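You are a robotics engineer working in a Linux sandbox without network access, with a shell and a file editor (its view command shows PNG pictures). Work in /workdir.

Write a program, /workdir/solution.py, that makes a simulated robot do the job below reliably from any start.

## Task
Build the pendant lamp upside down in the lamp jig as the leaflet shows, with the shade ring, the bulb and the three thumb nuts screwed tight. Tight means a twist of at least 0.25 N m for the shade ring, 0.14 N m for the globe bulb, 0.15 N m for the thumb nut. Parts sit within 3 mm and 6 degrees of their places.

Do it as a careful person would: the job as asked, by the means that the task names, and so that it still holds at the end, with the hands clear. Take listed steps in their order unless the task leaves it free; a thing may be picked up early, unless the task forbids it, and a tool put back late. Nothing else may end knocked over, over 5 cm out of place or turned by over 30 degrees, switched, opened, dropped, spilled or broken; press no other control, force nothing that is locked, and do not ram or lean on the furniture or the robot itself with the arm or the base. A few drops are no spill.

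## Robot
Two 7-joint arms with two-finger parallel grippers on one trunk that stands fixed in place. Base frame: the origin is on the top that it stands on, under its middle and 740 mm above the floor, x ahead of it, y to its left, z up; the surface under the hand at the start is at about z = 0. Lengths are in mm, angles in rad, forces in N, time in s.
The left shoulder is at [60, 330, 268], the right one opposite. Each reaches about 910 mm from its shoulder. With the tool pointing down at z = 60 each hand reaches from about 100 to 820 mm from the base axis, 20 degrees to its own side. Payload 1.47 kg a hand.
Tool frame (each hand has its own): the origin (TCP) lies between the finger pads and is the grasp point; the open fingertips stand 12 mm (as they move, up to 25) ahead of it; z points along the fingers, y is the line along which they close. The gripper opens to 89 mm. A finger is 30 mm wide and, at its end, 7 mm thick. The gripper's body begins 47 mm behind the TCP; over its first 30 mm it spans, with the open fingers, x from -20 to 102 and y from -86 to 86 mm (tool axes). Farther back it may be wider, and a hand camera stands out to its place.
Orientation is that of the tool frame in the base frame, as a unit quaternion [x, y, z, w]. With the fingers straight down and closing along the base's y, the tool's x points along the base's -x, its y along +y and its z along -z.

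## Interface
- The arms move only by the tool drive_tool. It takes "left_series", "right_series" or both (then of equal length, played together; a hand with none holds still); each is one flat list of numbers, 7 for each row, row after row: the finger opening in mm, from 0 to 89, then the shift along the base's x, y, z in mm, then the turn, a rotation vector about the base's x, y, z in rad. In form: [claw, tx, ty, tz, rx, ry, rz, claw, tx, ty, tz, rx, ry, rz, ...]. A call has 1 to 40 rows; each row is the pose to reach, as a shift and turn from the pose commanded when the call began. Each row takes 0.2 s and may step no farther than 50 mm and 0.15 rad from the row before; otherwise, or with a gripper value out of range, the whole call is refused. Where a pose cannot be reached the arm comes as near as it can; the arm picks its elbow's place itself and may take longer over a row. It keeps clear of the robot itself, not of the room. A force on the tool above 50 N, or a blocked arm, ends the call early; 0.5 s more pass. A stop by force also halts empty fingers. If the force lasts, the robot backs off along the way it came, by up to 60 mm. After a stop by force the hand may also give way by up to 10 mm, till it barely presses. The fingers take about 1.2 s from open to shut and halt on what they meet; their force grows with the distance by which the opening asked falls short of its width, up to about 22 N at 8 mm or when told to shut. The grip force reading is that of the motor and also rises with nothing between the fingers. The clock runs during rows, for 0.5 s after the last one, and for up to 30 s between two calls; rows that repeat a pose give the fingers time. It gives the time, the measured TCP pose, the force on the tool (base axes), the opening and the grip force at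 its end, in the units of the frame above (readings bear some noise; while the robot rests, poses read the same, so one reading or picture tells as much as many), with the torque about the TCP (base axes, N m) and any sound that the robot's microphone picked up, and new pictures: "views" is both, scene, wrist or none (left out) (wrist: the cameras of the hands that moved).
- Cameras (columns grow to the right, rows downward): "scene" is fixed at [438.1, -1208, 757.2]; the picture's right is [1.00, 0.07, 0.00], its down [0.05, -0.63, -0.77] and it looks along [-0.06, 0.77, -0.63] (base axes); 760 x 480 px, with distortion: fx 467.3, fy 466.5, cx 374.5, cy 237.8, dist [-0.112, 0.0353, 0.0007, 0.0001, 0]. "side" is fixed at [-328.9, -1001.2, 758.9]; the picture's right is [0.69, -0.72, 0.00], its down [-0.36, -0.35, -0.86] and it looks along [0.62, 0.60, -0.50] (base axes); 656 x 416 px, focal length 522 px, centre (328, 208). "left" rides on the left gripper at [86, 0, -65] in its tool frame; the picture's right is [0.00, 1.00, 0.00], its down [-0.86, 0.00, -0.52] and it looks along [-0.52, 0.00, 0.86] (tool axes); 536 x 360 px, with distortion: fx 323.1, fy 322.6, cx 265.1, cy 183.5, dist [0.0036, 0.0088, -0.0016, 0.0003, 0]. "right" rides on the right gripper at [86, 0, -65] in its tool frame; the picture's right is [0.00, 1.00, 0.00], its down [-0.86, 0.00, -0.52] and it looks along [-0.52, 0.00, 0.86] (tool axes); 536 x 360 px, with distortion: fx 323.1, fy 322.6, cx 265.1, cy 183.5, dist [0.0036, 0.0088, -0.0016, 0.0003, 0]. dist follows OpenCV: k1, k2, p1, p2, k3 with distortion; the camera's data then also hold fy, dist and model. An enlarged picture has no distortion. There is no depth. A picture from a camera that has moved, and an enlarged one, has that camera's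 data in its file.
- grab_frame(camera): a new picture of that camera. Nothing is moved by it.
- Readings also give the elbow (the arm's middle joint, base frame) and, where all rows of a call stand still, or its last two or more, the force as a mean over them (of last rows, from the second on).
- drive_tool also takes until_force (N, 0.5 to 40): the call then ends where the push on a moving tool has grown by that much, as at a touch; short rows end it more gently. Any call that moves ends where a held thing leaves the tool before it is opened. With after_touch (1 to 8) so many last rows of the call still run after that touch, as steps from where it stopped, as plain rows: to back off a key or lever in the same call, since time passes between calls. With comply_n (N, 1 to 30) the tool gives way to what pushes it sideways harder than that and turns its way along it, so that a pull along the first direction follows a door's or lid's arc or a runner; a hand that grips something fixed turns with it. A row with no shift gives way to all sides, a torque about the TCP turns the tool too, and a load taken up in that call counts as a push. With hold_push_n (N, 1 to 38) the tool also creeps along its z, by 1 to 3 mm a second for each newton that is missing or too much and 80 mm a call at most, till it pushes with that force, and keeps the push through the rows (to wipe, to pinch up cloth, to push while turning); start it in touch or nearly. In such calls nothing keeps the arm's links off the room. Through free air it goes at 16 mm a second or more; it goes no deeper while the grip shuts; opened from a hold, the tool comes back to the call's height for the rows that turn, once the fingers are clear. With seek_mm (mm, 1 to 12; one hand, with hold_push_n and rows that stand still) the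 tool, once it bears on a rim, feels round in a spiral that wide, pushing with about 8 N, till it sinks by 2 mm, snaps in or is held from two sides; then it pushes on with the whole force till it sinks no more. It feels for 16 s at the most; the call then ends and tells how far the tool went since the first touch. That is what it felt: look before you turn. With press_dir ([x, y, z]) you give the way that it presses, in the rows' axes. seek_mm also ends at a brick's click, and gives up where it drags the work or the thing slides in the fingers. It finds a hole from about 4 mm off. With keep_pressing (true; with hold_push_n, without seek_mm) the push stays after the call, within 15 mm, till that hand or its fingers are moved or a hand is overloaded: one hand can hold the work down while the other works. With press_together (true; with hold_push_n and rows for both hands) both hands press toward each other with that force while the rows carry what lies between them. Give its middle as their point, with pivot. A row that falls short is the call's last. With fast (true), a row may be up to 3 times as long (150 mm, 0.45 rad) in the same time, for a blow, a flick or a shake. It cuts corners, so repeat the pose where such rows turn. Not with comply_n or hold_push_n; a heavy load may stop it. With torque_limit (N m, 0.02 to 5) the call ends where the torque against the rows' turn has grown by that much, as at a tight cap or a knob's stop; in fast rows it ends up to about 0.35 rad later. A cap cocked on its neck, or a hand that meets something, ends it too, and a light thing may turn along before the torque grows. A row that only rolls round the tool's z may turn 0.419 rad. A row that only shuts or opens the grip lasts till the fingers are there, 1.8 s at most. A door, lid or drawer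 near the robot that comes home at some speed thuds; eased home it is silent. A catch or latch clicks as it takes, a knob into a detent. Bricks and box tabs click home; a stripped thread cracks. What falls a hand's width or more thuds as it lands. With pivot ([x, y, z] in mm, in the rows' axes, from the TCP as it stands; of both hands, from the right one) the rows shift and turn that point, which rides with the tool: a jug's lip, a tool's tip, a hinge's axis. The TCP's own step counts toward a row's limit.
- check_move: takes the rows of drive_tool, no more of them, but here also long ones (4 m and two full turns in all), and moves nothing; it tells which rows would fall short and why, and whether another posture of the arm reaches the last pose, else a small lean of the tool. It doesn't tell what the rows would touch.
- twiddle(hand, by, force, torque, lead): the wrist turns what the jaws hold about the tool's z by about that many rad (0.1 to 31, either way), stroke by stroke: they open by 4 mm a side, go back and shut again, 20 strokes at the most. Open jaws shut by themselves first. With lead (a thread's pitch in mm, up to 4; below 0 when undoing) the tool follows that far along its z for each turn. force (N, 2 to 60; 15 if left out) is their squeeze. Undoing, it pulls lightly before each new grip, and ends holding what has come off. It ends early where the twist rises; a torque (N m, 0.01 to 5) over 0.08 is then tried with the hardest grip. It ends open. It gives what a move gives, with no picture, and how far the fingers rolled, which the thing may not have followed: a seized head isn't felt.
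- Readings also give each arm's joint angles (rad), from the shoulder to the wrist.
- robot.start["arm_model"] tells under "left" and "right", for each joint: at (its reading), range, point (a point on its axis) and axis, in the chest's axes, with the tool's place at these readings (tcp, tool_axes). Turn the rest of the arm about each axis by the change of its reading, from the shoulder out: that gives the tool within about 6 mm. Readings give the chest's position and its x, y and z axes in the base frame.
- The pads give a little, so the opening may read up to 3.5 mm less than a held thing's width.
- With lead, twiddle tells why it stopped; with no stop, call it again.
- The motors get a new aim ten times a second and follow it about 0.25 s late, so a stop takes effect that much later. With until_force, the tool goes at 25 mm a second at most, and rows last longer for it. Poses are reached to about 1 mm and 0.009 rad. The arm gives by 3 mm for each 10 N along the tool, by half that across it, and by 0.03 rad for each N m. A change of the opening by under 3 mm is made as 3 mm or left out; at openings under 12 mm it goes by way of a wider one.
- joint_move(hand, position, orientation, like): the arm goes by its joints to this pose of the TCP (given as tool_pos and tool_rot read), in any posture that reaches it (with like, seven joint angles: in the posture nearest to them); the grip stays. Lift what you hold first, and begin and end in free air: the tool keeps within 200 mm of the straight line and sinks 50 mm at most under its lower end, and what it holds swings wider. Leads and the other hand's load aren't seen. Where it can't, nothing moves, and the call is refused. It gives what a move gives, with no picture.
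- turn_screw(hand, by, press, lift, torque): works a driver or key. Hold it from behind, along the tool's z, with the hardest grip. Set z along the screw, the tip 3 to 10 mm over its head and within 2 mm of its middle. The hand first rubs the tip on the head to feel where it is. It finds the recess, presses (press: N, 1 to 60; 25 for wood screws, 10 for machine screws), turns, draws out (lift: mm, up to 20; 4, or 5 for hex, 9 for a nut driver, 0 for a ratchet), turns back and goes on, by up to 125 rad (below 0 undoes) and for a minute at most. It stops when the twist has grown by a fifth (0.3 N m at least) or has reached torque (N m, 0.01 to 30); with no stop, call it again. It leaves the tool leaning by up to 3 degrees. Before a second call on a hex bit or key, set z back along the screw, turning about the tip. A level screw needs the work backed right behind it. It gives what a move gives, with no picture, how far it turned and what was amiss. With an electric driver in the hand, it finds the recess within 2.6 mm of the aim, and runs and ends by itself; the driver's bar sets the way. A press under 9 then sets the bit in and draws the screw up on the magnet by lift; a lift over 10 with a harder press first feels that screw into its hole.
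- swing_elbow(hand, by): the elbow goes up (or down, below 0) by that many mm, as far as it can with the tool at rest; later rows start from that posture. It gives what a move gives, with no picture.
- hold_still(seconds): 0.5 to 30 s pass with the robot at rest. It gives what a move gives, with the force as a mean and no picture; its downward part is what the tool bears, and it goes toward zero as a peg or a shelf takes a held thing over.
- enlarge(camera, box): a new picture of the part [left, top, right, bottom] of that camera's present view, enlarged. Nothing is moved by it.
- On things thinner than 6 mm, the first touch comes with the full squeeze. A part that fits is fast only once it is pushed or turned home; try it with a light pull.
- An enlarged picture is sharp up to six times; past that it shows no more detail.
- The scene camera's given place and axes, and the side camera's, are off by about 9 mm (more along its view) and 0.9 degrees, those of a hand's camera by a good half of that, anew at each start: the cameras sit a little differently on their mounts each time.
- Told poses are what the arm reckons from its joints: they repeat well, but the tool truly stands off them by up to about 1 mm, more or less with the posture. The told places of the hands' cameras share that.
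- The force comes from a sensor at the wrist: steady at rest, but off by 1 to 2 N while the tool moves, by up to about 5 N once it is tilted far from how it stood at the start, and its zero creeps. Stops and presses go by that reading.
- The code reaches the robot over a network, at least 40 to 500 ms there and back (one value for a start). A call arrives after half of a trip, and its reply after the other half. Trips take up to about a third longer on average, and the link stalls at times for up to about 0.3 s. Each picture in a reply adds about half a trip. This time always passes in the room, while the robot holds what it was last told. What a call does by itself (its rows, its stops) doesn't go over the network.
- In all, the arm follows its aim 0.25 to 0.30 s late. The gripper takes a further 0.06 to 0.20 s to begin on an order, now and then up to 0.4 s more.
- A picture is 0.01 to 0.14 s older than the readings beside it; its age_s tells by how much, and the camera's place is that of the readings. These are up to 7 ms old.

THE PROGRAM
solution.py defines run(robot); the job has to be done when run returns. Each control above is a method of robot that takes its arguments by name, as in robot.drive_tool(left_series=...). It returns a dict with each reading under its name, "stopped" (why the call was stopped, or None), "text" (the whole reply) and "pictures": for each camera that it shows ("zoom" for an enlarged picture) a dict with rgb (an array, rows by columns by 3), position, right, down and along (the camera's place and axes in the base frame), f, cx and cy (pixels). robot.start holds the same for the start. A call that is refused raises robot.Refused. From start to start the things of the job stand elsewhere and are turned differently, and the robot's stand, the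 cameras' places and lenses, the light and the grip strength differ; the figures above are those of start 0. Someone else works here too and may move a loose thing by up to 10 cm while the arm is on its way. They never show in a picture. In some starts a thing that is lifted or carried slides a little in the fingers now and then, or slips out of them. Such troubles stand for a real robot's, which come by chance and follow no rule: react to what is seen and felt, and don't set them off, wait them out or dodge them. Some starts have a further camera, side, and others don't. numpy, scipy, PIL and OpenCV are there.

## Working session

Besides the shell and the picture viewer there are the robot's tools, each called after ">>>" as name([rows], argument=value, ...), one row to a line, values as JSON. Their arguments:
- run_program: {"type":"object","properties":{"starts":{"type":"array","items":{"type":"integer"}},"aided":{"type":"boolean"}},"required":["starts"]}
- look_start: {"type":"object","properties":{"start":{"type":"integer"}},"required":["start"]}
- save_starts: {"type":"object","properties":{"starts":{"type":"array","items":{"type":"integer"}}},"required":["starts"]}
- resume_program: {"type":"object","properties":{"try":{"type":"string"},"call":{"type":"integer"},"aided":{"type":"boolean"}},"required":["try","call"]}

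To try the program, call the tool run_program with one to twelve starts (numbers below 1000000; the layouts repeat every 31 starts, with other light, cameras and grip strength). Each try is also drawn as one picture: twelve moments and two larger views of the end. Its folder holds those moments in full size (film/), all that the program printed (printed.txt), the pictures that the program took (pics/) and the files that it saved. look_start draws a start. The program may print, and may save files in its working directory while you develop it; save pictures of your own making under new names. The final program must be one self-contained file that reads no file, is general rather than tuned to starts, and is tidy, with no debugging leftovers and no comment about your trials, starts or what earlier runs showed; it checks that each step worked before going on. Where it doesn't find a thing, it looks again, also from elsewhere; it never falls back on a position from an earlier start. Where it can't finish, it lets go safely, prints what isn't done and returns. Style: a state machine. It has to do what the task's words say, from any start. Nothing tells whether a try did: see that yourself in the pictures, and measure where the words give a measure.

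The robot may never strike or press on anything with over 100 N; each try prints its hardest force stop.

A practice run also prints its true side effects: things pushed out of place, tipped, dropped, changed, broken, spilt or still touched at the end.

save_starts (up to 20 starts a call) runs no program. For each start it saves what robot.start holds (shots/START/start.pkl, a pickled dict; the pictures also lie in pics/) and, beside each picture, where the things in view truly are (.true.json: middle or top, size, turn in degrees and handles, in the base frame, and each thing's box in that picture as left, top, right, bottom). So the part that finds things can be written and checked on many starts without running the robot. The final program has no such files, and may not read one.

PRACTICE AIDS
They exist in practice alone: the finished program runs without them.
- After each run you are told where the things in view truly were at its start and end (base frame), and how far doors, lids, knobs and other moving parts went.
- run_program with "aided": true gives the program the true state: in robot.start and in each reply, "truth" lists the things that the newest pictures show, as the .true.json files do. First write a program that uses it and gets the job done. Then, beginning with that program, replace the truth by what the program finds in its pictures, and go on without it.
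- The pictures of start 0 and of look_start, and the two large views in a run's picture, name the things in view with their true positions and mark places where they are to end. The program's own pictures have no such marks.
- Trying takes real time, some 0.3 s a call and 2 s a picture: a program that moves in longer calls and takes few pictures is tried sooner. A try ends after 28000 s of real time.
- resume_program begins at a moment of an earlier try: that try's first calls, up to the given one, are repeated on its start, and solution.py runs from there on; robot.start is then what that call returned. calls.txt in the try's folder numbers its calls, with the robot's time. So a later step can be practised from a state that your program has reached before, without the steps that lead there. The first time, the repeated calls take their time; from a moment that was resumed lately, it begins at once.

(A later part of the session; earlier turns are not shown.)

```bash
cd /workdir; cat /tmp/dryall.txt | tail -80; wc -l dev/src/*.py; ls
```

```text
      1 0 errands 16 sim 859 cpu 30 via [0] barred [0, 0]
      1 NOROUTE left shade [463. 194. 109.]->[431. -33. 241.] q0 [ 0.57 0.02 0.02 2.52 -1.18 0.77 -2.47] q1 [ 0.54 0.04 -0.02 2.11 0.9 0.99 -0.26] tops [334, 367, 385, 406] [[84.0, 84.0], [45.0, 45.0]]
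      1 2 errands 17 sim 852 cpu 41 via [1] barred [0, 0]
      1 4 errands 17 sim 890 cpu 33 via [1] barred [0, 0]
      1 6 errands 16 sim 857 cpu 25 via [1] barred [0, 0]
      1 8 errands 17 sim 880 cpu 26 via [2] barred [0, 0]
      1 NOROUTE left shade [414. 161. 109.]->[431. -33. 241.] q0 [ 0.77 0.03 0.01 2.49 -0.96 0.96 -2.36] q1 [ 0.54 0.04 -0.02 2.11 0.9 0.99 -0.26] tops [409, 412, 415, 406] [[84.0, 84.0], [45.0, 45.0]]
      1 NOROUTE left None [460. 350. 370.]->[ 213. -362. 102.] q0 [-0.05 -0.26 0. 1.9 -0. 1.5 -0.31] q1 [1.06 0.94 0.25 1.11 0.37 1.05 1.55] tops [415, 415, 460, 147] [[84.0, 55.0], [45.0, 8.0]]
      1 10 errands 19 sim 909 cpu 38 via [3] barred [1, 0]
      1 NOROUTE left None [ 405. -130. 206.]->[ 216. -241. 72.] q0 [ 0.93 0.37 0. 1.62 0. 1.15 -0.38] q1 [ 1.41 0.46 0.01 2.13 -2.13 0.62 2.58] tops [416, 416, 416, 87] [[84.0, 63.0], [45.0, 19.0]]
      1 12 errands 17 sim 860 cpu 31 via [4] barred [1, 0]
      1 14 errands 15 sim 824 cpu 21 via [4] barred [0, 0]
      1 16 errands 17 sim 870 cpu 28 via [4] barred [0, 0]
      1 18 errands 15 sim 816 cpu 23 via [4] barred [0, 0]
      1 20 errands 17 sim 859 cpu 29 via [4] barred [0, 0]
      1 22 errands 18 sim 892 cpu 35 via [4] barred [0, 0]
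      1 24 errands 15 sim 826 cpu 183 via [4] barred [0, 0]
      1 26 errands 16 sim 838 cpu 34 via [4] barred [0, 0]
      1 28 errands 16 sim 832 cpu 27 via [4] barred [0, 0]
      1 30 errands 18 sim 898 cpu 30 via [4] barred [0, 0]
      1 NOROUTE left shade [450. 211. 109.]->[431. -33. 241.] q0 [ 0.59 0.04 0.02 2.49 -1.04 0.9 -2.4 ] q1 [ 0.54 0.04 -0.02 2.11 0.9 0.99 -0.26] tops [409, 412, 415, 406] [[84.0, 84.0], [45.0, 45.0]]
      1 1 errands 17 sim 864 cpu 30 via [1] barred [0, 0]
      1 3 errands 17 sim 868 cpu 29 via [1] barred [0, 0]
      1 5 errands 17 sim 852 cpu 29 via [1] barred [0, 0]
      1 7 errands 18 sim 903 cpu 30 via [1] barred [0, 0]
      1 NOROUTE left shade [397. 177. 109.]->[431. -33. 241.] q0 [ 0.74 -0.11 0.02 2.65 -1.1 0.85 -2.41] q1 [ 0.54 0.04 -0.02 2.11 0.9 0.99 -0.25] tops [379, 412, 415, 406] [[84.0, 84.0], [37.0, 45.0]]
      1 NOROUTE left None [ 270. -299. 111.]->[ 216. -243. 72.] q0 [ 1.08 0.81 0.27 1.23 -0.21 1.13 0.56] q1 [ 1.41 0.46 0.01 2.12 -2.13 0.62 2.58] tops [291, 291, 291, 87] [[84.0, 63.0], [42.0, 17.0]]
      1 9 errands 19 sim 906 cpu 51 via [2] barred [1, 0]
      1 11 errands 16 sim 850 cpu 25 via [3] barred [0, 0]
      1 13 errands 15 sim 809 cpu 26 via [3] barred [0, 0]
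      1 15 errands 15 sim 814 cpu 21 via [3] barred [0, 0]
      1 17 errands 15 sim 805 cpu 23 via [3] barred [0, 0]
      1 19 errands 18 sim 913 cpu 30 via [3] barred [0, 0]
      1 21 errands 17 sim 868 cpu 26 via [3] barred [0, 0]
      1 23 errands 16 sim 839 cpu 25 via [3] barred [0, 0]
      1 25 errands 15 sim 837 cpu 19 via [3] barred [0, 0]
      1 27 errands 16 sim 851 cpu 182 via [3] barred [0, 0]
      1 29 errands 16 sim 833 cpu 27 via [3] barred [0, 0]
   267 dev/src/10_geometry.py
    60 dev/src/15_shapes.py
   153 dev/src/20_picture.py
    60 dev/src/25_mount.py
   160 dev/src/30_finding.py
   115 dev/src/40_chain.py
    72 dev/src/45_bench.py
   377 dev/src/50_arm.py
   245 dev/src/60_plans.py
   115 dev/src/70_scout.py
   373 dev/src/90_job.py
  1997 total
__pycache__
dev
lay.py
lay.txt
mont.py
pics
runs
shots
solution.py
start0
```

```bash
cd /workdir; cat dev/src/90_job.py
```

```text
# ---------------------------------------------------------------------------
# The job
# ---------------------------------------------------------------------------

class State(Enum):
    SURVEY = auto()         # look over the whole bench
    SEARCH = auto()         # look from further places for what is missing
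    PLAN = auto()           # choose the next errand
    APPROACH = auto()       # hover by the thing and see where it is now
    GRIP = auto()
    SET_ASIDE = auto()
    ALIGN = auto()          # hover over the lamp and measure load and seat
    INSERT = auto()
    CHECK = auto()          # see how the part sits on the lamp
    SCREW = auto()
    RECOVER = auto()
    FINISH = auto()
    DONE = auto()


SURVEY_HEIGHT = 330.0
MOST_TROUBLES, MOST_ERRANDS, MOST_TWIDDLES = 30, 90, 14


class Job:
    def __init__(self, robot):
        link, self.bench = Link(robot), Bench()
        self.left, self.right = self.arms = [Arm(link, side, self.bench) for side in ('left', 'right')]
        self.left.other, self.right.other = self.right, self.left
        self.bench.left_bound = max(self.bench.left_bound, self.left.pose.p[1] + 140)
        self.planner = Planner(self.bench, self.arms)
        self.scout = Scout(self.bench, self.planner)
        self.errand = self.goal = self.first_grasp = self.placed = self.failed = None
        self.stations, self.origins, self.troubles, self.errands, self.bias = [], {}, Counter(), 0, 0 * Z
        self.twiddles = self.tight = self.sunk = 0

    def run(self):
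        state = State.SURVEY
        while state is not State.DONE:
            try:
                state = getattr(self, state.name.lower())()
            except Trouble as trouble:
                print(f'{state.name}: {trouble}')
                self.troubles[self.errand and self.errand.thing] += 1
                if state is not State.RECOVER:
                    self.failed = state
                state = State.RECOVER if sum(self.troubles.values()) < MOST_TROUBLES else State.FINISH

    # -- finding things

    def survey(self):
        pictures = []
        for arm, y in ((self.right, -560), (self.left, 330), (self.right, -250)):
            pictures += arm.look_around((360, y, SURVEY_HEIGHT))
        self.right.park()
        pictures += self.left.look_around((360, 60, SURVEY_HEIGHT))
        for arm in self.arms:
            arm.eye.calibrate([picture for picture in pictures if picture.eye is arm.eye])
        self.scout.discover(pictures)
        return self.begin_search() if self.scout.missing else State.PLAN

    def begin_search(self, first=None):
        """Lays out the places to look from, the nearest to the first one first."""
        jig = self.bench.one('jig')
        middle = jig.pose.p[1] if jig else 0
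        self.stations = [np.array([x, middle + y, 0]) for x in (280, 470) for y in (0, 220, -220, 440, -440)]
        if first is not None:
            first = np.array([np.clip(first[0], 260, 500), first[1], 0])
            self.stations = [first, *sorted(self.stations, key=lambda place: flat_distance(place, first))]
        return State.SEARCH

    def lose(self, thing):
        print(f'Looking for the {thing.kind}.')
        self.bench.things.remove(thing)
        self.placed = None
        return self.begin_search(thing.middle)

    def arm_over(self, place):
        """The arm that best gets above the place, if any does."""
        costs = {arm: min([cost for yaw in YAWS[::4] for cost, _ in arm.postures(tool_down(place, yaw))], default=np.inf)
                 + arm.parked for arm in self.arms}
        arm = min(costs, key=costs.get)
        return arm if costs[arm] < np.inf else None

    def search(self):
        if not self.stations:
            return State.PLAN
        place = self.stations.pop(0) + SURVEY_HEIGHT * Z
        arm = self.arm_over(place)
        if arm:
            arm.other.park()
            pictures = arm.look_around(place)
            self.scout.review(pictures, place)
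            self.scout.discover(pictures, np.maximum(place - 380, (60, -2000, 0)), place + 380)
        return State.SEARCH if not arm or {'jig', *PARTS} & set(self.scout.missing) else State.PLAN

    # -- fetching

    def plan(self):
        done = len(self.planner.mounted)
        self.errands += 1
        if done == len(ORDER) or self.errands > MOST_ERRANDS:
            return State.FINISH
        if 'jig' in self.scout.missing or [thing.kind for thing in self.planner.loose[:1]] != [ORDER[done]]:
            return State.FINISH
        self.errand = self.planner.next_errand()
        return State.APPROACH if self.errand else State.FINISH

    def approach(self):
        arm, thing, opening, approach, spot = self.errand
        arm.other.park()
        arm.set_opening(opening)
        if not arm.travel(approach):
            arm.barred.append(approach.goal)
            return State.PLAN
        expected, pictures = thing.pose, [arm.look()]
        if thing is not self.placed and not self.scout.sight(thing, pictures, 150):
            return self.lose(thing)
        seen = thing.pose
        if thing.kind == 'socket':
            seen = Pose(seen.p, swing(expected.axis, seen.axis) @ expected.R)
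        self.goal = seen * expected.inverse() * approach.goal
        moved = np.linalg.norm(self.goal.p - approach.goal.p) > 12 or angle_between(self.goal.axis, approach.goal.axis) > 0.15
        if moved or arm.hand_room(self.goal, approach.hover, (PARTS[thing.kind].width, opening), [thing]) < -0.5:
            return State.PLAN
        if not spot and not next(self.planner.mountings(arm, thing, self.goal.inverse() * thing.pose), None):
            return State.PLAN
        return State.GRIP

    def grip(self):
        arm, thing, opening, approach, spot = self.errand
        width, goal = PARTS[thing.kind].width, self.goal
        arm.expect(arm.drive(goal.shifted(-(HOVER - 10) * goal.axis)))
        if arm.feel(goal, goal.axis, 4.0) > 3.5:
            arm.barred.append(approach.goal)
            raise Trouble(f'the fingers do not get to the {thing.kind}')
        arm.set_opening(width - 9 if width > 20 else 0)
        if abs(arm.gap + 1 - width) > 3.5:
            raise Trouble(f'the fingers have missed the {thing.kind}')
        if thing.kind != 'shade':
            off_middle = arm.pose.inverse()(thing.pose(PARTS[thing.kind].pads[0] * Z))[1]
            thing.pose = thing.pose.shifted(-off_middle * arm.pose.R[:, 1])
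        if thing is self.placed:
            self.placed = None
        else:
            self.origins[thing] = thing.pose
        arm.take(thing)
        self.first_grasp, self.bias = arm.grasp, 0 * Z
        arm.expect(arm.shift(40 * Z, step=12, rest=2))
        self.expect_load()
        return State.SET_ASIDE if spot else State.ALIGN

    def expect_load(self):
        if not self.errand.arm.holds():
            raise Trouble(f'the {self.errand.thing.kind} has left the grip')

    def set_aside(self):
        """Lays the load down just as it was taken up; if it has tipped in the grip, the table rights it."""
        arm, thing, _, _, spot = self.errand
        planner, grasp = self.planner, self.first_grasp
        poses = [spot] * bool(spot) + [pose for place in planner.free_spots(thing) for pose in planner.restings(thing, grasp, place)]
        poses += [self.origins[thing]] * (thing.kind not in LYING)
        goal = arm.go(way for pose in poses for way in islice(planner.layings(arm, thing, grasp, pose), 2)).goal
        self.expect_load()
        arm.expect(arm.drive(goal.shifted((LIFT - 6 if thing.kind in LYING else 30) * Z)))
        if arm.feel(goal.shifted(-7 * Z), -Z, 1.5) > (LIFT if thing.kind in LYING else 11 + 3 * self.troubles[thing]):
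            self.errand = self.errand._replace(spot=None)
            arm.barred.append(goal)
            raise Trouble(f'the {thing.kind} does not get down to the table')
        planner.moves[thing] += 1
        thing.pose = goal.shifted(-3 * Z) * grasp
        arm.let_go(PARTS[thing.kind].width + 12)
        return State.PLAN if self.scout.sight(thing, [arm.look()], 100) else self.lose(thing)

    # -- mounting

    def height(self, thing):
        """How high the thing's underside stands on the lamp, toward the side where it is highest."""
        pose = self.planner.standing(thing)
        return pose.p[2] + 0.75 * PARTS[thing.kind].mouth * pose.tilt

    def aim(self, height, aside=(0, 0, 0), twist=0.0):
        """The tool's pose that holds the load square over its seat, with the underside at this height."""
        arm, thing = self.errand[:2]
        ways, yaw = PARTS[thing.kind].ways, self.planner.standing(thing).yaw
        if ways:
            yaw += twist - wrap(yaw, 2 * np.pi / ways)
        return self.planner.place(thing, height, yaw).shifted(self.bias + aside) * arm.grasp.inverse()

    def measure_load(self):
        """Takes a picture, which it gives, and sees in it how the load sits in the grip."""
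        self.expect_load()
        picture = self.errand.arm.look()
        self.scout.sight_load(self.errand.arm, picture)
        return picture

    def expect_room(self):
        """Raises unless the hand can go all the way down with the load as it now sits in the grip."""
        arm, thing = self.errand[:2]
        goal = self.aim(PARTS[thing.kind].stop + 3)
        room = arm.hand_room(goal, goal, [PARTS[thing.kind].width], self.planner.passable(thing))
        if room < -2 or arm.follow(arm.joints, goal) is None or angle_between(self.first_grasp.axis, arm.grasp.axis) > 0.45:
            raise Trouble(f'the {thing.kind} has slid in the grip')

    def align(self):
        arm, thing = self.errand[:2]
        pictures = []
        if thing.kind == 'socket':
            self.scout.sight_tab(arm, self.measure_load())
        arm.go(self.planner.mountings(arm, thing, arm.grasp))
        for _ in range(2):
            if pictures:
                self.expect_room()
                arm.expect(arm.drive(self.aim(PARTS[thing.kind].entry + 22), step=20))
            pictures.append(self.measure_load())
            if thing.kind != 'shade':
                self.scout.sight_seat(thing, pictures)
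        return State.INSERT

    def nudges(self):
        """Shifts and twists to try, wider after each trouble; the camera is least sure along its line of sight."""
        arm, thing = self.errand[:2]
        part, size = PARTS[thing.kind], (2.2 if thing.kind == 'shade' else 1.2) * (1 + 0.7 * (self.troubles[thing] % 3))
        twists = [sign * size / part.mouth for sign in (0, 1, -1)] if part.ways else [0]
        return [(0 * Z, twist) for twist in twists] + [(size * heading(arm.pose.yaw + k * np.pi / 3), 0) for k in (0, 3, 1, 4, 2, 5)]

    def lower(self, height, enough, nudge):
        """Lowers the load toward this height; tells whether it has got far enough.
        A small part that catches on an edge tips in the grip, toward the side to which it is off."""
        arm, thing = self.errand[:2]
        arm.feel(self.aim(height, *nudge), -Z, 0.7 if thing.kind == 'shade' or self.height(thing) - height < 15 else 1.5)
        self.measure_load()
        lean = self.planner.standing(thing).tilt
        if lean > 0.04 and not thing.shape.large:
            self.bias = self.bias - 1.1 * unit(thing.pose.axis * (X + Y))
        return self.height(thing) < enough and lean < 0.12

    def insert(self):
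        arm, thing = self.errand[:2]
        part, nudges = PARTS[thing.kind], self.nudges()
        enough = (part.entry + part.stop) / 2 if part.thread else part.stop + 3.5
        for _ in range(len(nudges) + 1):
            nudge, bias = nudges[0], self.bias
            self.expect_room()
            arm.expect(arm.drive(self.aim(part.entry + 4, *nudge), step=20))
            if self.lower(part.entry - 4, part.entry - 1.8, nudge) and self.lower(part.stop - 3, enough, nudge):
                self.note_placed(thing)
                arm.let_go(44 if thing.kind == 'shade' else part.width + 10)
                return State.CHECK
            if self.bias is bias:
                nudges.append(nudges.pop(0))
            self.lift_off()
        self.bias = 0 * Z
        raise Trouble(f'the {thing.kind} does not go on')

    def note_placed(self, thing):
        self.placed = thing
        self.twiddles = self.tight = self.sunk = 0

    def lift_off(self):
        """Draws the load straight up till it is clear of the lamp."""
        arm, thing = self.errand[:2]
        arm.expect(arm.shift(max(PARTS[thing.kind].entry + 4 - self.planner.standing(thing).p[2], 1) * Z, step=6))

    def square_on(self, thing, yaw):
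        """The tool's pose for turning a part that stands on its thread."""
        part = PARTS[thing.kind]
        return self.planner.place(thing, np.clip(self.height(thing), part.seat, part.entry), yaw) * axial_grasp(part, 0)

    def look_down_on(self, top, afresh):
        """A picture from above this point; if asked for afresh, from another side than the last."""
        arm, place = self.errand.arm, top + Z * (HOVER + 10)
        if afresh or angle_between(arm.pose.axis, -Z) > 0.1 or flat_distance(arm.pose.p, top) > 12:
            last, arm = arm.pose.R[:, 0], self.arm_over(place) or arm
            self.errand = self.errand._replace(arm=arm)
            arm.other.park()
            goals = [tool_down(place, yaw) for yaw in YAWS]
            arm.go(arm.approaches([(3 * afresh * abs(goal.R[:, 0] @ last + 0.5), goal) for goal in goals]))
        return arm.look()

    def is_seated(self, thing):
        """Whether it is seen at its height, or has been felt to run down its whole thread."""
        part = PARTS[thing.kind]
        run_down = part.thread and self.sunk > 0.8 * (part.stop - part.seat)
        return self.height(thing) < part.seat + 3 + part.mouth / 40 + 4 * bool(run_down)

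    def check(self):
        thing, pictures = self.errand.thing, []
        top, loose = thing.pose(thing.shape.hull[:, 2].max() * Z), PARTS[thing.kind].thread and self.tight < 2
        for _ in range(3):
            pictures.append(self.look_down_on(top, bool(pictures)))
            shows = self.scout.sight_placed(thing, pictures)
            if shows and (loose or self.is_seated(thing)):
                break
        if not shows:
            return self.lose(thing)
        if PARTS[thing.kind].thread and (loose or not self.is_seated(thing)):
            return State.SCREW if self.twiddles < MOST_TWIDDLES else State.FINISH
        if not self.is_seated(thing):
            print(f'The {thing.kind} stands too high.')
            self.troubles[thing] += 1
            return State.PLAN
        self.planner.mounted.append(thing)
        self.planner.square_up()
        self.placed = None
        return State.PLAN

    def screw(self):
        arm, thing = self.errand[:2]
        part, self.twiddles = PARTS[thing.kind], self.twiddles + 1
        goal = self.square_on(thing, (arm.pose.inverse() * self.square_on(thing, 0)).yaw)
        lean = (thing.pose(part.pads[0] * Z) - goal.p) * (X + Y)
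        arm.set_opening(part.width + 12 + 2 * np.linalg.norm(lean))
        if np.linalg.norm(lean) > 3:
            goals = [self.square_on(thing, yaw) for yaw in YAWS]
            goal = arm.go(arm.approaches([(abs(lean @ goal.R[:, 0]), goal) for goal in goals], back=HOVER)).goal
        arm.expect(arm.drive(goal.shifted(-50 * goal.axis)))
        if arm.feel(goal, goal.axis, 4.0) > 2.5:
            raise Trouble(f'the fingers do not get round the {thing.kind}')
        arm.expect(arm.drive(goal))
        thread, top = part.thread, arm.pose.p[2]
        if self.tight >= 2:
            arm.act('twiddle', hand=arm.side, by=-4, force=thread.squeeze, lead=-thread.lead)
            self.tight = 0
        stopped = arm.act('twiddle', hand=arm.side, by=31, force=thread.squeeze, torque=thread.torque, lead=thread.lead)
        self.tight = self.tight + 1 if stopped and 'torque asked for' in stopped else 0
        self.sunk += top - arm.pose.p[2]
        thing.pose = self.planner.place(thing, max(self.height(thing) - top + arm.pose.p[2], part.seat))
        arm.let_go(part.width + 12)
        return State.CHECK

    # -- trouble and the end

    def recover(self):
        """Backs off, and takes up the work where that is safe."""
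        if self.failed in (State.SURVEY, State.SEARCH, State.PLAN):
            return self.failed
        arm, thing, opening, _, spot = self.errand
        if arm.holds():
            if self.failed is State.INSERT:
                self.lift_off()
            arm.shift(20 * Z, step=10)
            return State.ALIGN if self.failed is State.INSERT and self.troubles[thing] % 3 else State.SET_ASIDE
        dropped = arm.load is not None
        if dropped and not spot and np.linalg.norm(self.planner.standing(thing).p[:2]) < 12:
            self.note_placed(thing)
            thing.pose = self.planner.place(thing, PARTS[thing.kind].stop, self.planner.standing(thing).yaw)
        arm.let_go(max(opening, arm.gap))
        if self.placed:
            return State.CHECK
        return self.lose(thing) if dropped else self.begin_search(thing.middle)

    def finish(self):
        for arm in self.arms:
            with suppress(Trouble):
                if arm.holds():
                    self.set_aside()
            with suppress(Trouble):
                if arm.holds():
                    arm.feel(arm.pose.shifted(-arm.pose.p[2] * Z), -Z, 3.0)
                    arm.let_go(arm.gap + 14)
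        for arm in sorted(self.arms, key=lambda arm: arm.parked):
            with suppress(Trouble):
                arm.park()
        undone = ORDER[len(self.planner.mounted):]
        print(f'Not done: {", ".join(undone)}.' if undone else 'The lamp is built.')
        return State.DONE


def run(robot):
    Job(robot).run()
```

```bash
cd /workdir; cat dev/src/50_arm.py
```

```text
# ---------------------------------------------------------------------------
# One arm: readings, straight moves, planned travel
# ---------------------------------------------------------------------------

YAWS = around(24)
TOUCH, HOVER = 4.0, 80.0


class Trouble(Exception):
    """A step did not work as planned."""


class Approach(NamedTuple):
    """A goal for the tool, the pose from which it is driven to, and the posture there."""
    cost: float
    goal: Pose
    hover: Pose
    joints: np.ndarray


class Link:
    """The robot, with its newest readings."""

    def __init__(self, robot):
        self.robot, self.reading = robot, dict(robot.start)

    def call(self, control, **arguments):
        try:
            reply = getattr(self.robot, control)(**arguments)
        except self.robot.Refused as refusal:
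            return {'stopped': f'refused: {refusal}'}
        if 'left_tool_pos' in reply:
            self.reading = reply
        return reply


class Arm:
    def __init__(self, link, side, bench):
        self.link, self.side, self.bench, self.eye = link, side, bench, Eye()
        chest = Pose(link.reading['chest position'], np.array(link.reading['chest axes']).T)
        self.chain = Chain(link.reading['arm_model'][side], chest)
        bench.shoulders.append(self.chain.shoulder)
        self.opening, self.steady = min(89.0, self.gap), self.pose
        self.other = self.load = self.grasp = None
        self.parked, self.barred, self.known_postures = False, [], {}

    def read(self, name):
        return np.array(self.link.reading[f'{self.side}_{name}'], float)

    @property
    def pose(self):
        return Pose(self.read('tool_pos'), Rotation.from_quat(self.read('tool_rot')).as_matrix())

    @property
    def joints(self):
        return self.read('joint angles')

    @property
    def gap(self):
        return float(self.read('finger_gap'))

    def look(self):
        reply = self.link.call('grab_frame', camera=self.side)
        self.expect(reply.get('stopped'))
        return Picture(reply['pictures'][self.side], self.pose.p, self.gap, self.eye)

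    # -- straight moves

    def expect(self, stopped):
        """Raises unless the call ran to its end."""
        if stopped:
            raise Trouble(stopped)

    def act(self, control, **arguments):
        """Makes a call that moves this arm; gives why it was stopped, if it was."""
        self.parked = False
        stopped = self.link.call(control, **arguments)['stopped']
        self.steady = self.pose
        if self.load is not None:
            self.load.pose = self.pose * self.grasp
        return stopped

    def shift(self, by, spin=(0, 0, 0), step=40.0, rest=0, **options):
        """Moves in a straight line at the present opening. The tool ends a little off what it is told, each time
        otherwise; the steady pose, from which further moves are reckoned, evens that out."""
        by, spin, start = np.array(by, float), np.array(spin, float), self.steady
        count = int(np.clip(np.ceil(max(np.linalg.norm(by) / step, np.linalg.norm(spin) / 0.14)), 1, 40 - rest))
        shares = np.minimum(np.arange(1, count + rest + 1) / count, 1)
        series = [float(value) for share in shares for value in (self.opening, *(by * share), *(spin * share))]
        stopped = self.act('drive_tool', **{self.side + '_series': series}, **options)
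        share = np.clip((self.pose.p - start.p) @ by / (by @ by + 1e-9), 0, 1) if stopped else 1
        told = start.turned(turn(spin * share)).shifted(by * share)
        miss, twist = self.pose.p - told.p, turn_vector(self.pose.R @ told.R.T)
        if np.linalg.norm(miss) < 1.5 and np.linalg.norm(twist) < 0.015:
            self.steady = told.turned(turn(0.3 * twist)).shifted(0.3 * miss)
        return stopped

    def drive(self, goal, **options):
        return self.shift(goal.p - self.steady.p, turn_vector(goal.R @ self.steady.R.T), **options)

    def feel(self, goal, direction, step):
        """Creeps along the line to the goal till something bears on the tool; gives how far short it ended."""
        unloaded, short = self.read('force'), (goal.p - self.pose.p) @ direction
        for _ in range(20):
            remainder, before = max(short - 12 * step, 0), short
            stopped = self.drive(goal.shifted(-direction * remainder), step=step, until_force=TOUCH)
            if stopped and 'as much as was asked' not in stopped:
                raise Trouble(stopped)
            short = (goal.p - self.pose.p) @ direction
            if before - short < 0.8 or not (stopped or remainder) or (unloaded - self.read('force')) @ direction > 2.2:
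                break
        return short

    def set_opening(self, opening):
        opening = float(np.clip(opening, 0, 89))
        if abs(opening - self.gap) > 2 or abs(opening - self.opening) > 2:
            self.opening = opening
            self.shift((0, 0, 0), rest=1)

    def take(self, thing):
        self.load, self.grasp = thing, self.pose.inverse() * thing.pose

    def holds(self):
        return self.load is not None and self.gap > self.opening + 3.5

    def let_go(self, opening):
        """Opens the fingers and draws them back from what they held."""
        self.load = None
        self.set_opening(opening)
        if self.pose.p[2] < 290:
            self.expect(self.shift(-HOVER * self.pose.axis, step=20))

    # -- clearance

    def balls(self):
        """The balls of the hand, and the corners of its load."""
        if self.load is None:
            return hand_balls(self.gap)
        hull = self.grasp(self.load.shape.hull)
        return np.vstack([hand_balls(self.gap), np.column_stack([hull, np.zeros(len(hull))])])

    def bulk(self, q, balls):
        """Centres and radii of the balls of the links and, after them, of the hand, in these postures."""
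        place, frame, _, _ = self.chain.forward(q)
        links, radii = self.chain.link_balls(q)
        return np.hstack([links, balls[:, :3] @ frame.transpose(0, 2, 1) + place[:, None]]), np.append(radii, balls[:, 3])

    def arm_room(self, q, balls, ignore=(), mind_other=False):
        """Least clearance, in each posture, of the links from things and of the whole arm from walls and robot."""
        centres, radii = self.bulk(q, balls[(balls[:, 3] > 8) | (balls[:, 3] == 0)])
        free = np.min([self.bench.wall_distance(centres), mast_distance(centres),
                       column_distance(centres, self.other.chain.shoulder)], 0)
        links, wrist = centres[:, :LINK_BALLS], LINK_BALLS - 3
        free[:, wrist:] = np.minimum(free[:, wrist:], column_distance(centres[:, wrist:], self.chain.shoulder))
        free[:, :LINK_BALLS] = np.min([free[:, :LINK_BALLS], self.bench.distance(links, ignore), links[..., 2]], 0)
        if mind_other:
            far, far_radii = self.other.bulk(self.other.joints, self.other.balls())
            free = np.minimum(free, (np.linalg.norm(centres[:, :, None] - far[0], axis=-1) - far_radii).min(2))
        return (free - radii).min(1)

    def hand_room(self, goal, hover, openings, ignore):
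        """Least clearance of the hand at the goal, on its way back or up from there, and above the hover."""
        balls = np.vstack([hand_balls(opening) for opening in openings])
        centres, radii = goal(balls[:, :3]), balls[:, 3]
        if (centres[:, 2] - radii - 8 * (radii > 8)).min() < -1.0:
            return -np.inf
        ways = np.array([-goal.axis * d for d in (0, 12, 28, 48, 70)] + [Z * 20, Z * 45]
                        + [hover.p - goal.p + Z * d for d in (0, 25, 50, 75, 100)])
        return (self.bench.distance(centres + ways[:, None], ignore, 64.0) - radii - 4 * (radii > 8)).min()

    # -- postures

    def postures(self, goal, ignore=()):
        """(cost, joints) of the postures that reach the goal, best first."""
        key = (*np.round(goal.p / 4), *np.round(goal.axis * 40))
        if key not in self.known_postures:
            self.known_postures[key] = self.chain.postures(goal.p, goal.R)
        if not len(self.known_postures[key]):
            return []
        q = self.chain.rolled(self.known_postures[key], goal.R)
        free, slack = self.arm_room(q, hand_balls(60), ignore), self.chain.slack(q)
        cost = (0.5 * q[:, 2] ** 2 + 0.05 * np.abs(q - self.joints).sum(1) + np.maximum(0, 40 - free) / 20
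                + 6 * np.maximum(0, 0.45 - slack[:, 6]) + 6 * np.maximum(0, 0.25 - slack[:, :6].min(1))
                + 4 * np.maximum(0, np.abs(q[:, 3] - 2.0) - 0.7) + 3 * np.clip(0.35 - q[:, 5], 0, 0.5)
                + np.maximum(0, np.abs(q[:, 4]) - 1.0))
        usable = (free > 0) & (slack.min(1) > 0.08) & (q[:, 3] > 0.5)
        return [(cost[k], q[k]) for k in np.argsort(cost) if usable[k]]

    def follow(self, q, goal):
        """The joints that a straight move from q to the goal would end in, or None."""
        place, frame, _, _ = self.chain.forward(q)
        spin = turn_vector(goal.R @ frame[0].T)
        count = int(max(1, np.linalg.norm(goal.p - place[0]) / 50, np.linalg.norm(spin) / 0.2))
        q = np.atleast_2d(q)
        for share in np.arange(1, count + 1) / count:
            q, arrived = self.chain.solve(q, place[0] + (goal.p - place[0]) * share, turn(spin * share) @ frame[0],
                                          list(range(7)), rounds=8)
            if not arrived[0] or self.chain.slack(q).min() < -0.02 or q[0, 3] < 0.42:
                return None
        return q[0]

    def is_barred(self, goal):
        return any(np.linalg.norm(goal.p - bar.p) < 5 and np.allclose(goal.R, bar.R, atol=0.4) and goal.axis @ bar.axis > 0.99
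                   for bar in self.barred)

    def approaches(self, goals, back=0.0, up=0.0, openings=(), ignore=(), enough=24):
        """Yields the ways to these (cost, goal), best first, each from a hover that far back or up."""
        rated = []
        for cost, goal in goals:
            hover = goal.shifted(up * Z - back * goal.axis)
            room = self.hand_room(goal, hover, openings, ignore) if openings else 99
            if room > 0.5 and not self.is_barred(goal):
                rated.append((cost + max(0, 14 - room) / 4, goal, hover))
        rated.sort(key=lambda way: way[0])
        for first in range(0, len(rated), enough):
            ways = [(cost + more, goal, hover, q) for cost, goal, hover in rated[first:first + enough]
                    for more, q in self.postures(goal, ignore)[:2]]
            for cost, goal, hover, q in sorted(ways, key=lambda way: way[0]):
                q = self.follow(q, hover)
                if q is not None and self.arm_room(q, hand_balls(60), ignore)[0] > 0:
                    yield Approach(cost, goal, hover, q)

    # -- travel

    def clearances(self, q):
        """In each posture: the room of hand and load among the things, and that of the arm in the room."""
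        balls = self.balls()
        centres, radii = self.bulk(q, balls)
        centres, radii = centres[:, LINK_BALLS:], radii[LINK_BALLS:]
        room = (np.minimum(self.bench.distance(centres, [self.load]), centres[..., 2]) - radii).min(1)
        return room, self.arm_room(q, balls, [self.load], mind_other=True)

    def pieces(self, start, end):
        """Postures that cut a move by the joints into pieces so short that the robot makes no detour in them."""
        strides = [1.5] * 6 + [7.0] if self.load is None else [0.8] * 6 + [1.2]
        return np.linspace(start, end, 1 + int(np.ceil((np.abs(end - start) / strides).max() + 1e-6)))

    def can_swing(self, start, end):
        """Whether a move by the joints keeps near straight lines, clear of all, and the shade about level."""
        stops = self.pieces(start, end)
        q = np.linspace(stops[:-1], stops[1:], int(3 + np.abs(stops[1] - start).max() / 0.04))
        place, frame, _, _ = self.chain.forward(q.reshape(-1, 7))
        place = place.reshape(len(q), -1, 3)
        chords = np.linspace(place[0], place[-1], len(q))
        if np.linalg.norm(place - chords, axis=-1).max() > 190 or (place - place[[0, -1]].min(0))[..., 2].min() < -45:
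            return False
        if self.load is not None and self.load.kind == 'shade' and (frame @ self.grasp.axis)[:, 2].min() < np.cos(0.4):
            return False
        room, free = self.clearances(q.reshape(-1, 7))
        return room.min() > 20 and free.min() > min(10, free[0] - 3, max(free[-1] - 3, 0))

    def trace(self, poses, q):
        """Each of these poses with its joints, for as far as the way through them is free."""
        joints = [q]
        for pose in poses[1:]:
            q = self.follow(q, pose)
            if q is None or q[1] < -1.2:
                break
            joints.append(q)
        room, free = self.clearances(np.array(joints))
        blocked = (room < min(3, room[0] - 1.5)) | (free < min(0, free[0] - 3))
        return list(zip(poses, joints))[:blocked.argmax() if blocked.any() else None]

    def ascent(self, pose, q, aside=0 * Z):
        """The poses and joints on the way straight up, after a step aside, for as far as it is free."""
        corner = pose.shifted(aside)
        step = [pose.shifted(d * unit(aside)) for d in np.arange(0, np.linalg.norm(aside), 15)]
        return self.trace(step + [corner.shifted(Z * d) for d in np.arange(0, max(420 - corner.p[2], 1), 15)], q)[len(step):]

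    def can_glide(self, q, *corners):
        """Whether straight moves through these poses are free."""
        poses = [corners[0]]
        for a, b in zip(corners, corners[1:]):
            spin = turn_vector(b.R @ a.R.T)
            shares = np.linspace(0, 1, int(2 + np.linalg.norm(b.p - a.p) / 15 + np.linalg.norm(spin) / 0.06))[1:]
            poses += [a.turned(turn(spin * share)).shifted((b.p - a.p) * share) for share in shares]
        stages = self.trace(poses, q)
        return len(stages) == len(poses) and self.clearances(np.array([q for _, q in stages]))[0].min() > 15

    def waypoints(self, *poses):
        """Postures high up, in front of the shoulder and toward these poses, by way of which a swing may go."""
        shoulder, found = self.chain.shoulder * (X + Y), []
        for pose, place in product(poses, [shoulder + 400 * X, *(pose.p * (X + Y) for pose in poses)]):
            reach = np.clip(flat_distance(place, shoulder), 330, 520)
            q = self.chain.postures(shoulder + reach * unit(place - shoulder) + 350 * Z, pose.R)
            found += list(self.chain.rolled(q, pose.R)) if len(q) else []
        return sorted((q for q in found if self.chain.slack(q).min() > 0.08), key=lambda q: abs(q[2]) + abs(q[4]) / 2)[:24]

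    def route(self, goal, q):
        """The lowest way to the goal: (straight legs, postures to swing to, the pose that those end in)."""
        def stage(stages, height):
            return next((stage for stage in stages if stage[0].p[2] >= height), stages[-1])

        def ways_up(asides):
            return [stages for stages in (self.ascent(self.pose, self.joints, aside) for aside in asides) if stages]

        descent, ascents = self.ascent(goal, q), ways_up(np.outer((0, 45, 90), -self.pose.axis))
        if all(stages[-1][0].p[2] < 240 for stages in ascents):
            ascents += sorted(ways_up(60 * heading(around(8))), key=lambda stages: -len(stages))[:3]
        for stages in ascents:
            for height in np.arange(min(stages[0][0].p[2], goal.p[2]), 420, 15):
                (up, start), (over, end) = stage(stages, height), stage(descent, height)
                if self.can_swing(start, end):
                    return [stages[0][0], up], [end], over
        for stages, height in product(ascents, (260, 340)):
            (up, start), (over, _) = stage(stages, height), stage(descent, height)
            if self.can_glide(start, up, over, goal):
                return [stages[0][0], up, over], [], over
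        waypoints = self.waypoints(self.pose, goal)
        for stages, height in product(ascents, (260, 340, 420)):
            (up, start), (over, end) = stage(stages, height), stage(descent, height)
            firsts = [way for way in waypoints if self.can_swing(start, way)][:6]
            lasts = [way for way in waypoints if firsts and self.can_swing(way, end)][:6]
            for first, last in sorted(product(firsts, lasts), key=lambda pair: pair[0] is not pair[1]):
                if first is last or self.can_swing(first, last):
                    return [stages[0][0], up], [first, end] if first is last else [first, last, end], over
        return None

    def swing_to(self, q, pose=None):
        """Goes by the joints to this posture, and there to just this pose; gives why it was stopped, if it was."""
        stops = self.pieces(self.joints, q)[1:]
        poses = [Pose(place, frame) for place, frame in zip(*self.chain.forward(stops)[:2])]
        for stop, goal in zip(stops, [*poses[:-1], pose or poses[-1]]):
            stopped = self.act('joint_move', hand=self.side, position=goal.p.tolist(), like=stop.tolist(),
                               orientation=Rotation.from_matrix(goal.R).as_quat().tolist())
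            if stopped:
                return stopped
        return None

    def travel(self, approach):
        """Brings the tool to the approach's hover; False if there is no way."""
        route = self.route(approach.hover, approach.joints)
        if route is None:
            return False
        legs, stops, over = route
        for leg in legs:
            if np.linalg.norm(leg.p - self.pose.p) > 3:
                self.expect(self.drive(leg))
        for stop in stops:
            stopped = self.swing_to(stop, over if stop is stops[-1] else None)
            if stopped and stopped.startswith('refused'):
                return False
            self.expect(stopped)
        if over.p[2] > approach.hover.p[2] + 2:
            self.expect(self.drive(approach.hover))
        return np.linalg.norm(self.pose.p - approach.hover.p) < 6

    def go(self, approaches):
        """Travels to the first of the approaches that can be got to."""
        for approach in islice(approaches, 8):
            if self.travel(approach):
                return approach
        raise Trouble(f'the {self.side} hand finds no way')

    def go_above(self, place):
        return self.go(self.approaches([(0, tool_down(place, yaw)) for yaw in YAWS]))

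    def look_around(self, place):
        """Four pictures from above the place, a quarter turn apart."""
        self.set_opening(89)
        self.go_above(place)
        q, pose, pictures = self.joints, self.pose, []
        sense = self.chain.forward(q)[3][0, 6, 2]
        for roll in np.array([-2.36, -0.79, 0.79, 2.36]) * (1 if q[6] < 0 else -1):
            self.expect(self.swing_to(np.append(q[:6], roll), pose.turned(turn(Z * (roll - q[6]) * sense))))
            pictures.append(self.look())
        return pictures

    def park(self):
        """Out of the other arm's way, as far to its own side as the room allows."""
        if not self.parked:
            shoulder = self.chain.shoulder
            places = [shoulder * (X + Y) + 400 * heading(b * np.sign(shoulder[1])) + 370 * Z for b in (1.0, 0.55, 0.05)]
            self.go(self.approaches([(3 * k, tool_down(place, yaw)) for k, place in enumerate(places) for yaw in YAWS]))
            self.parked = True
```

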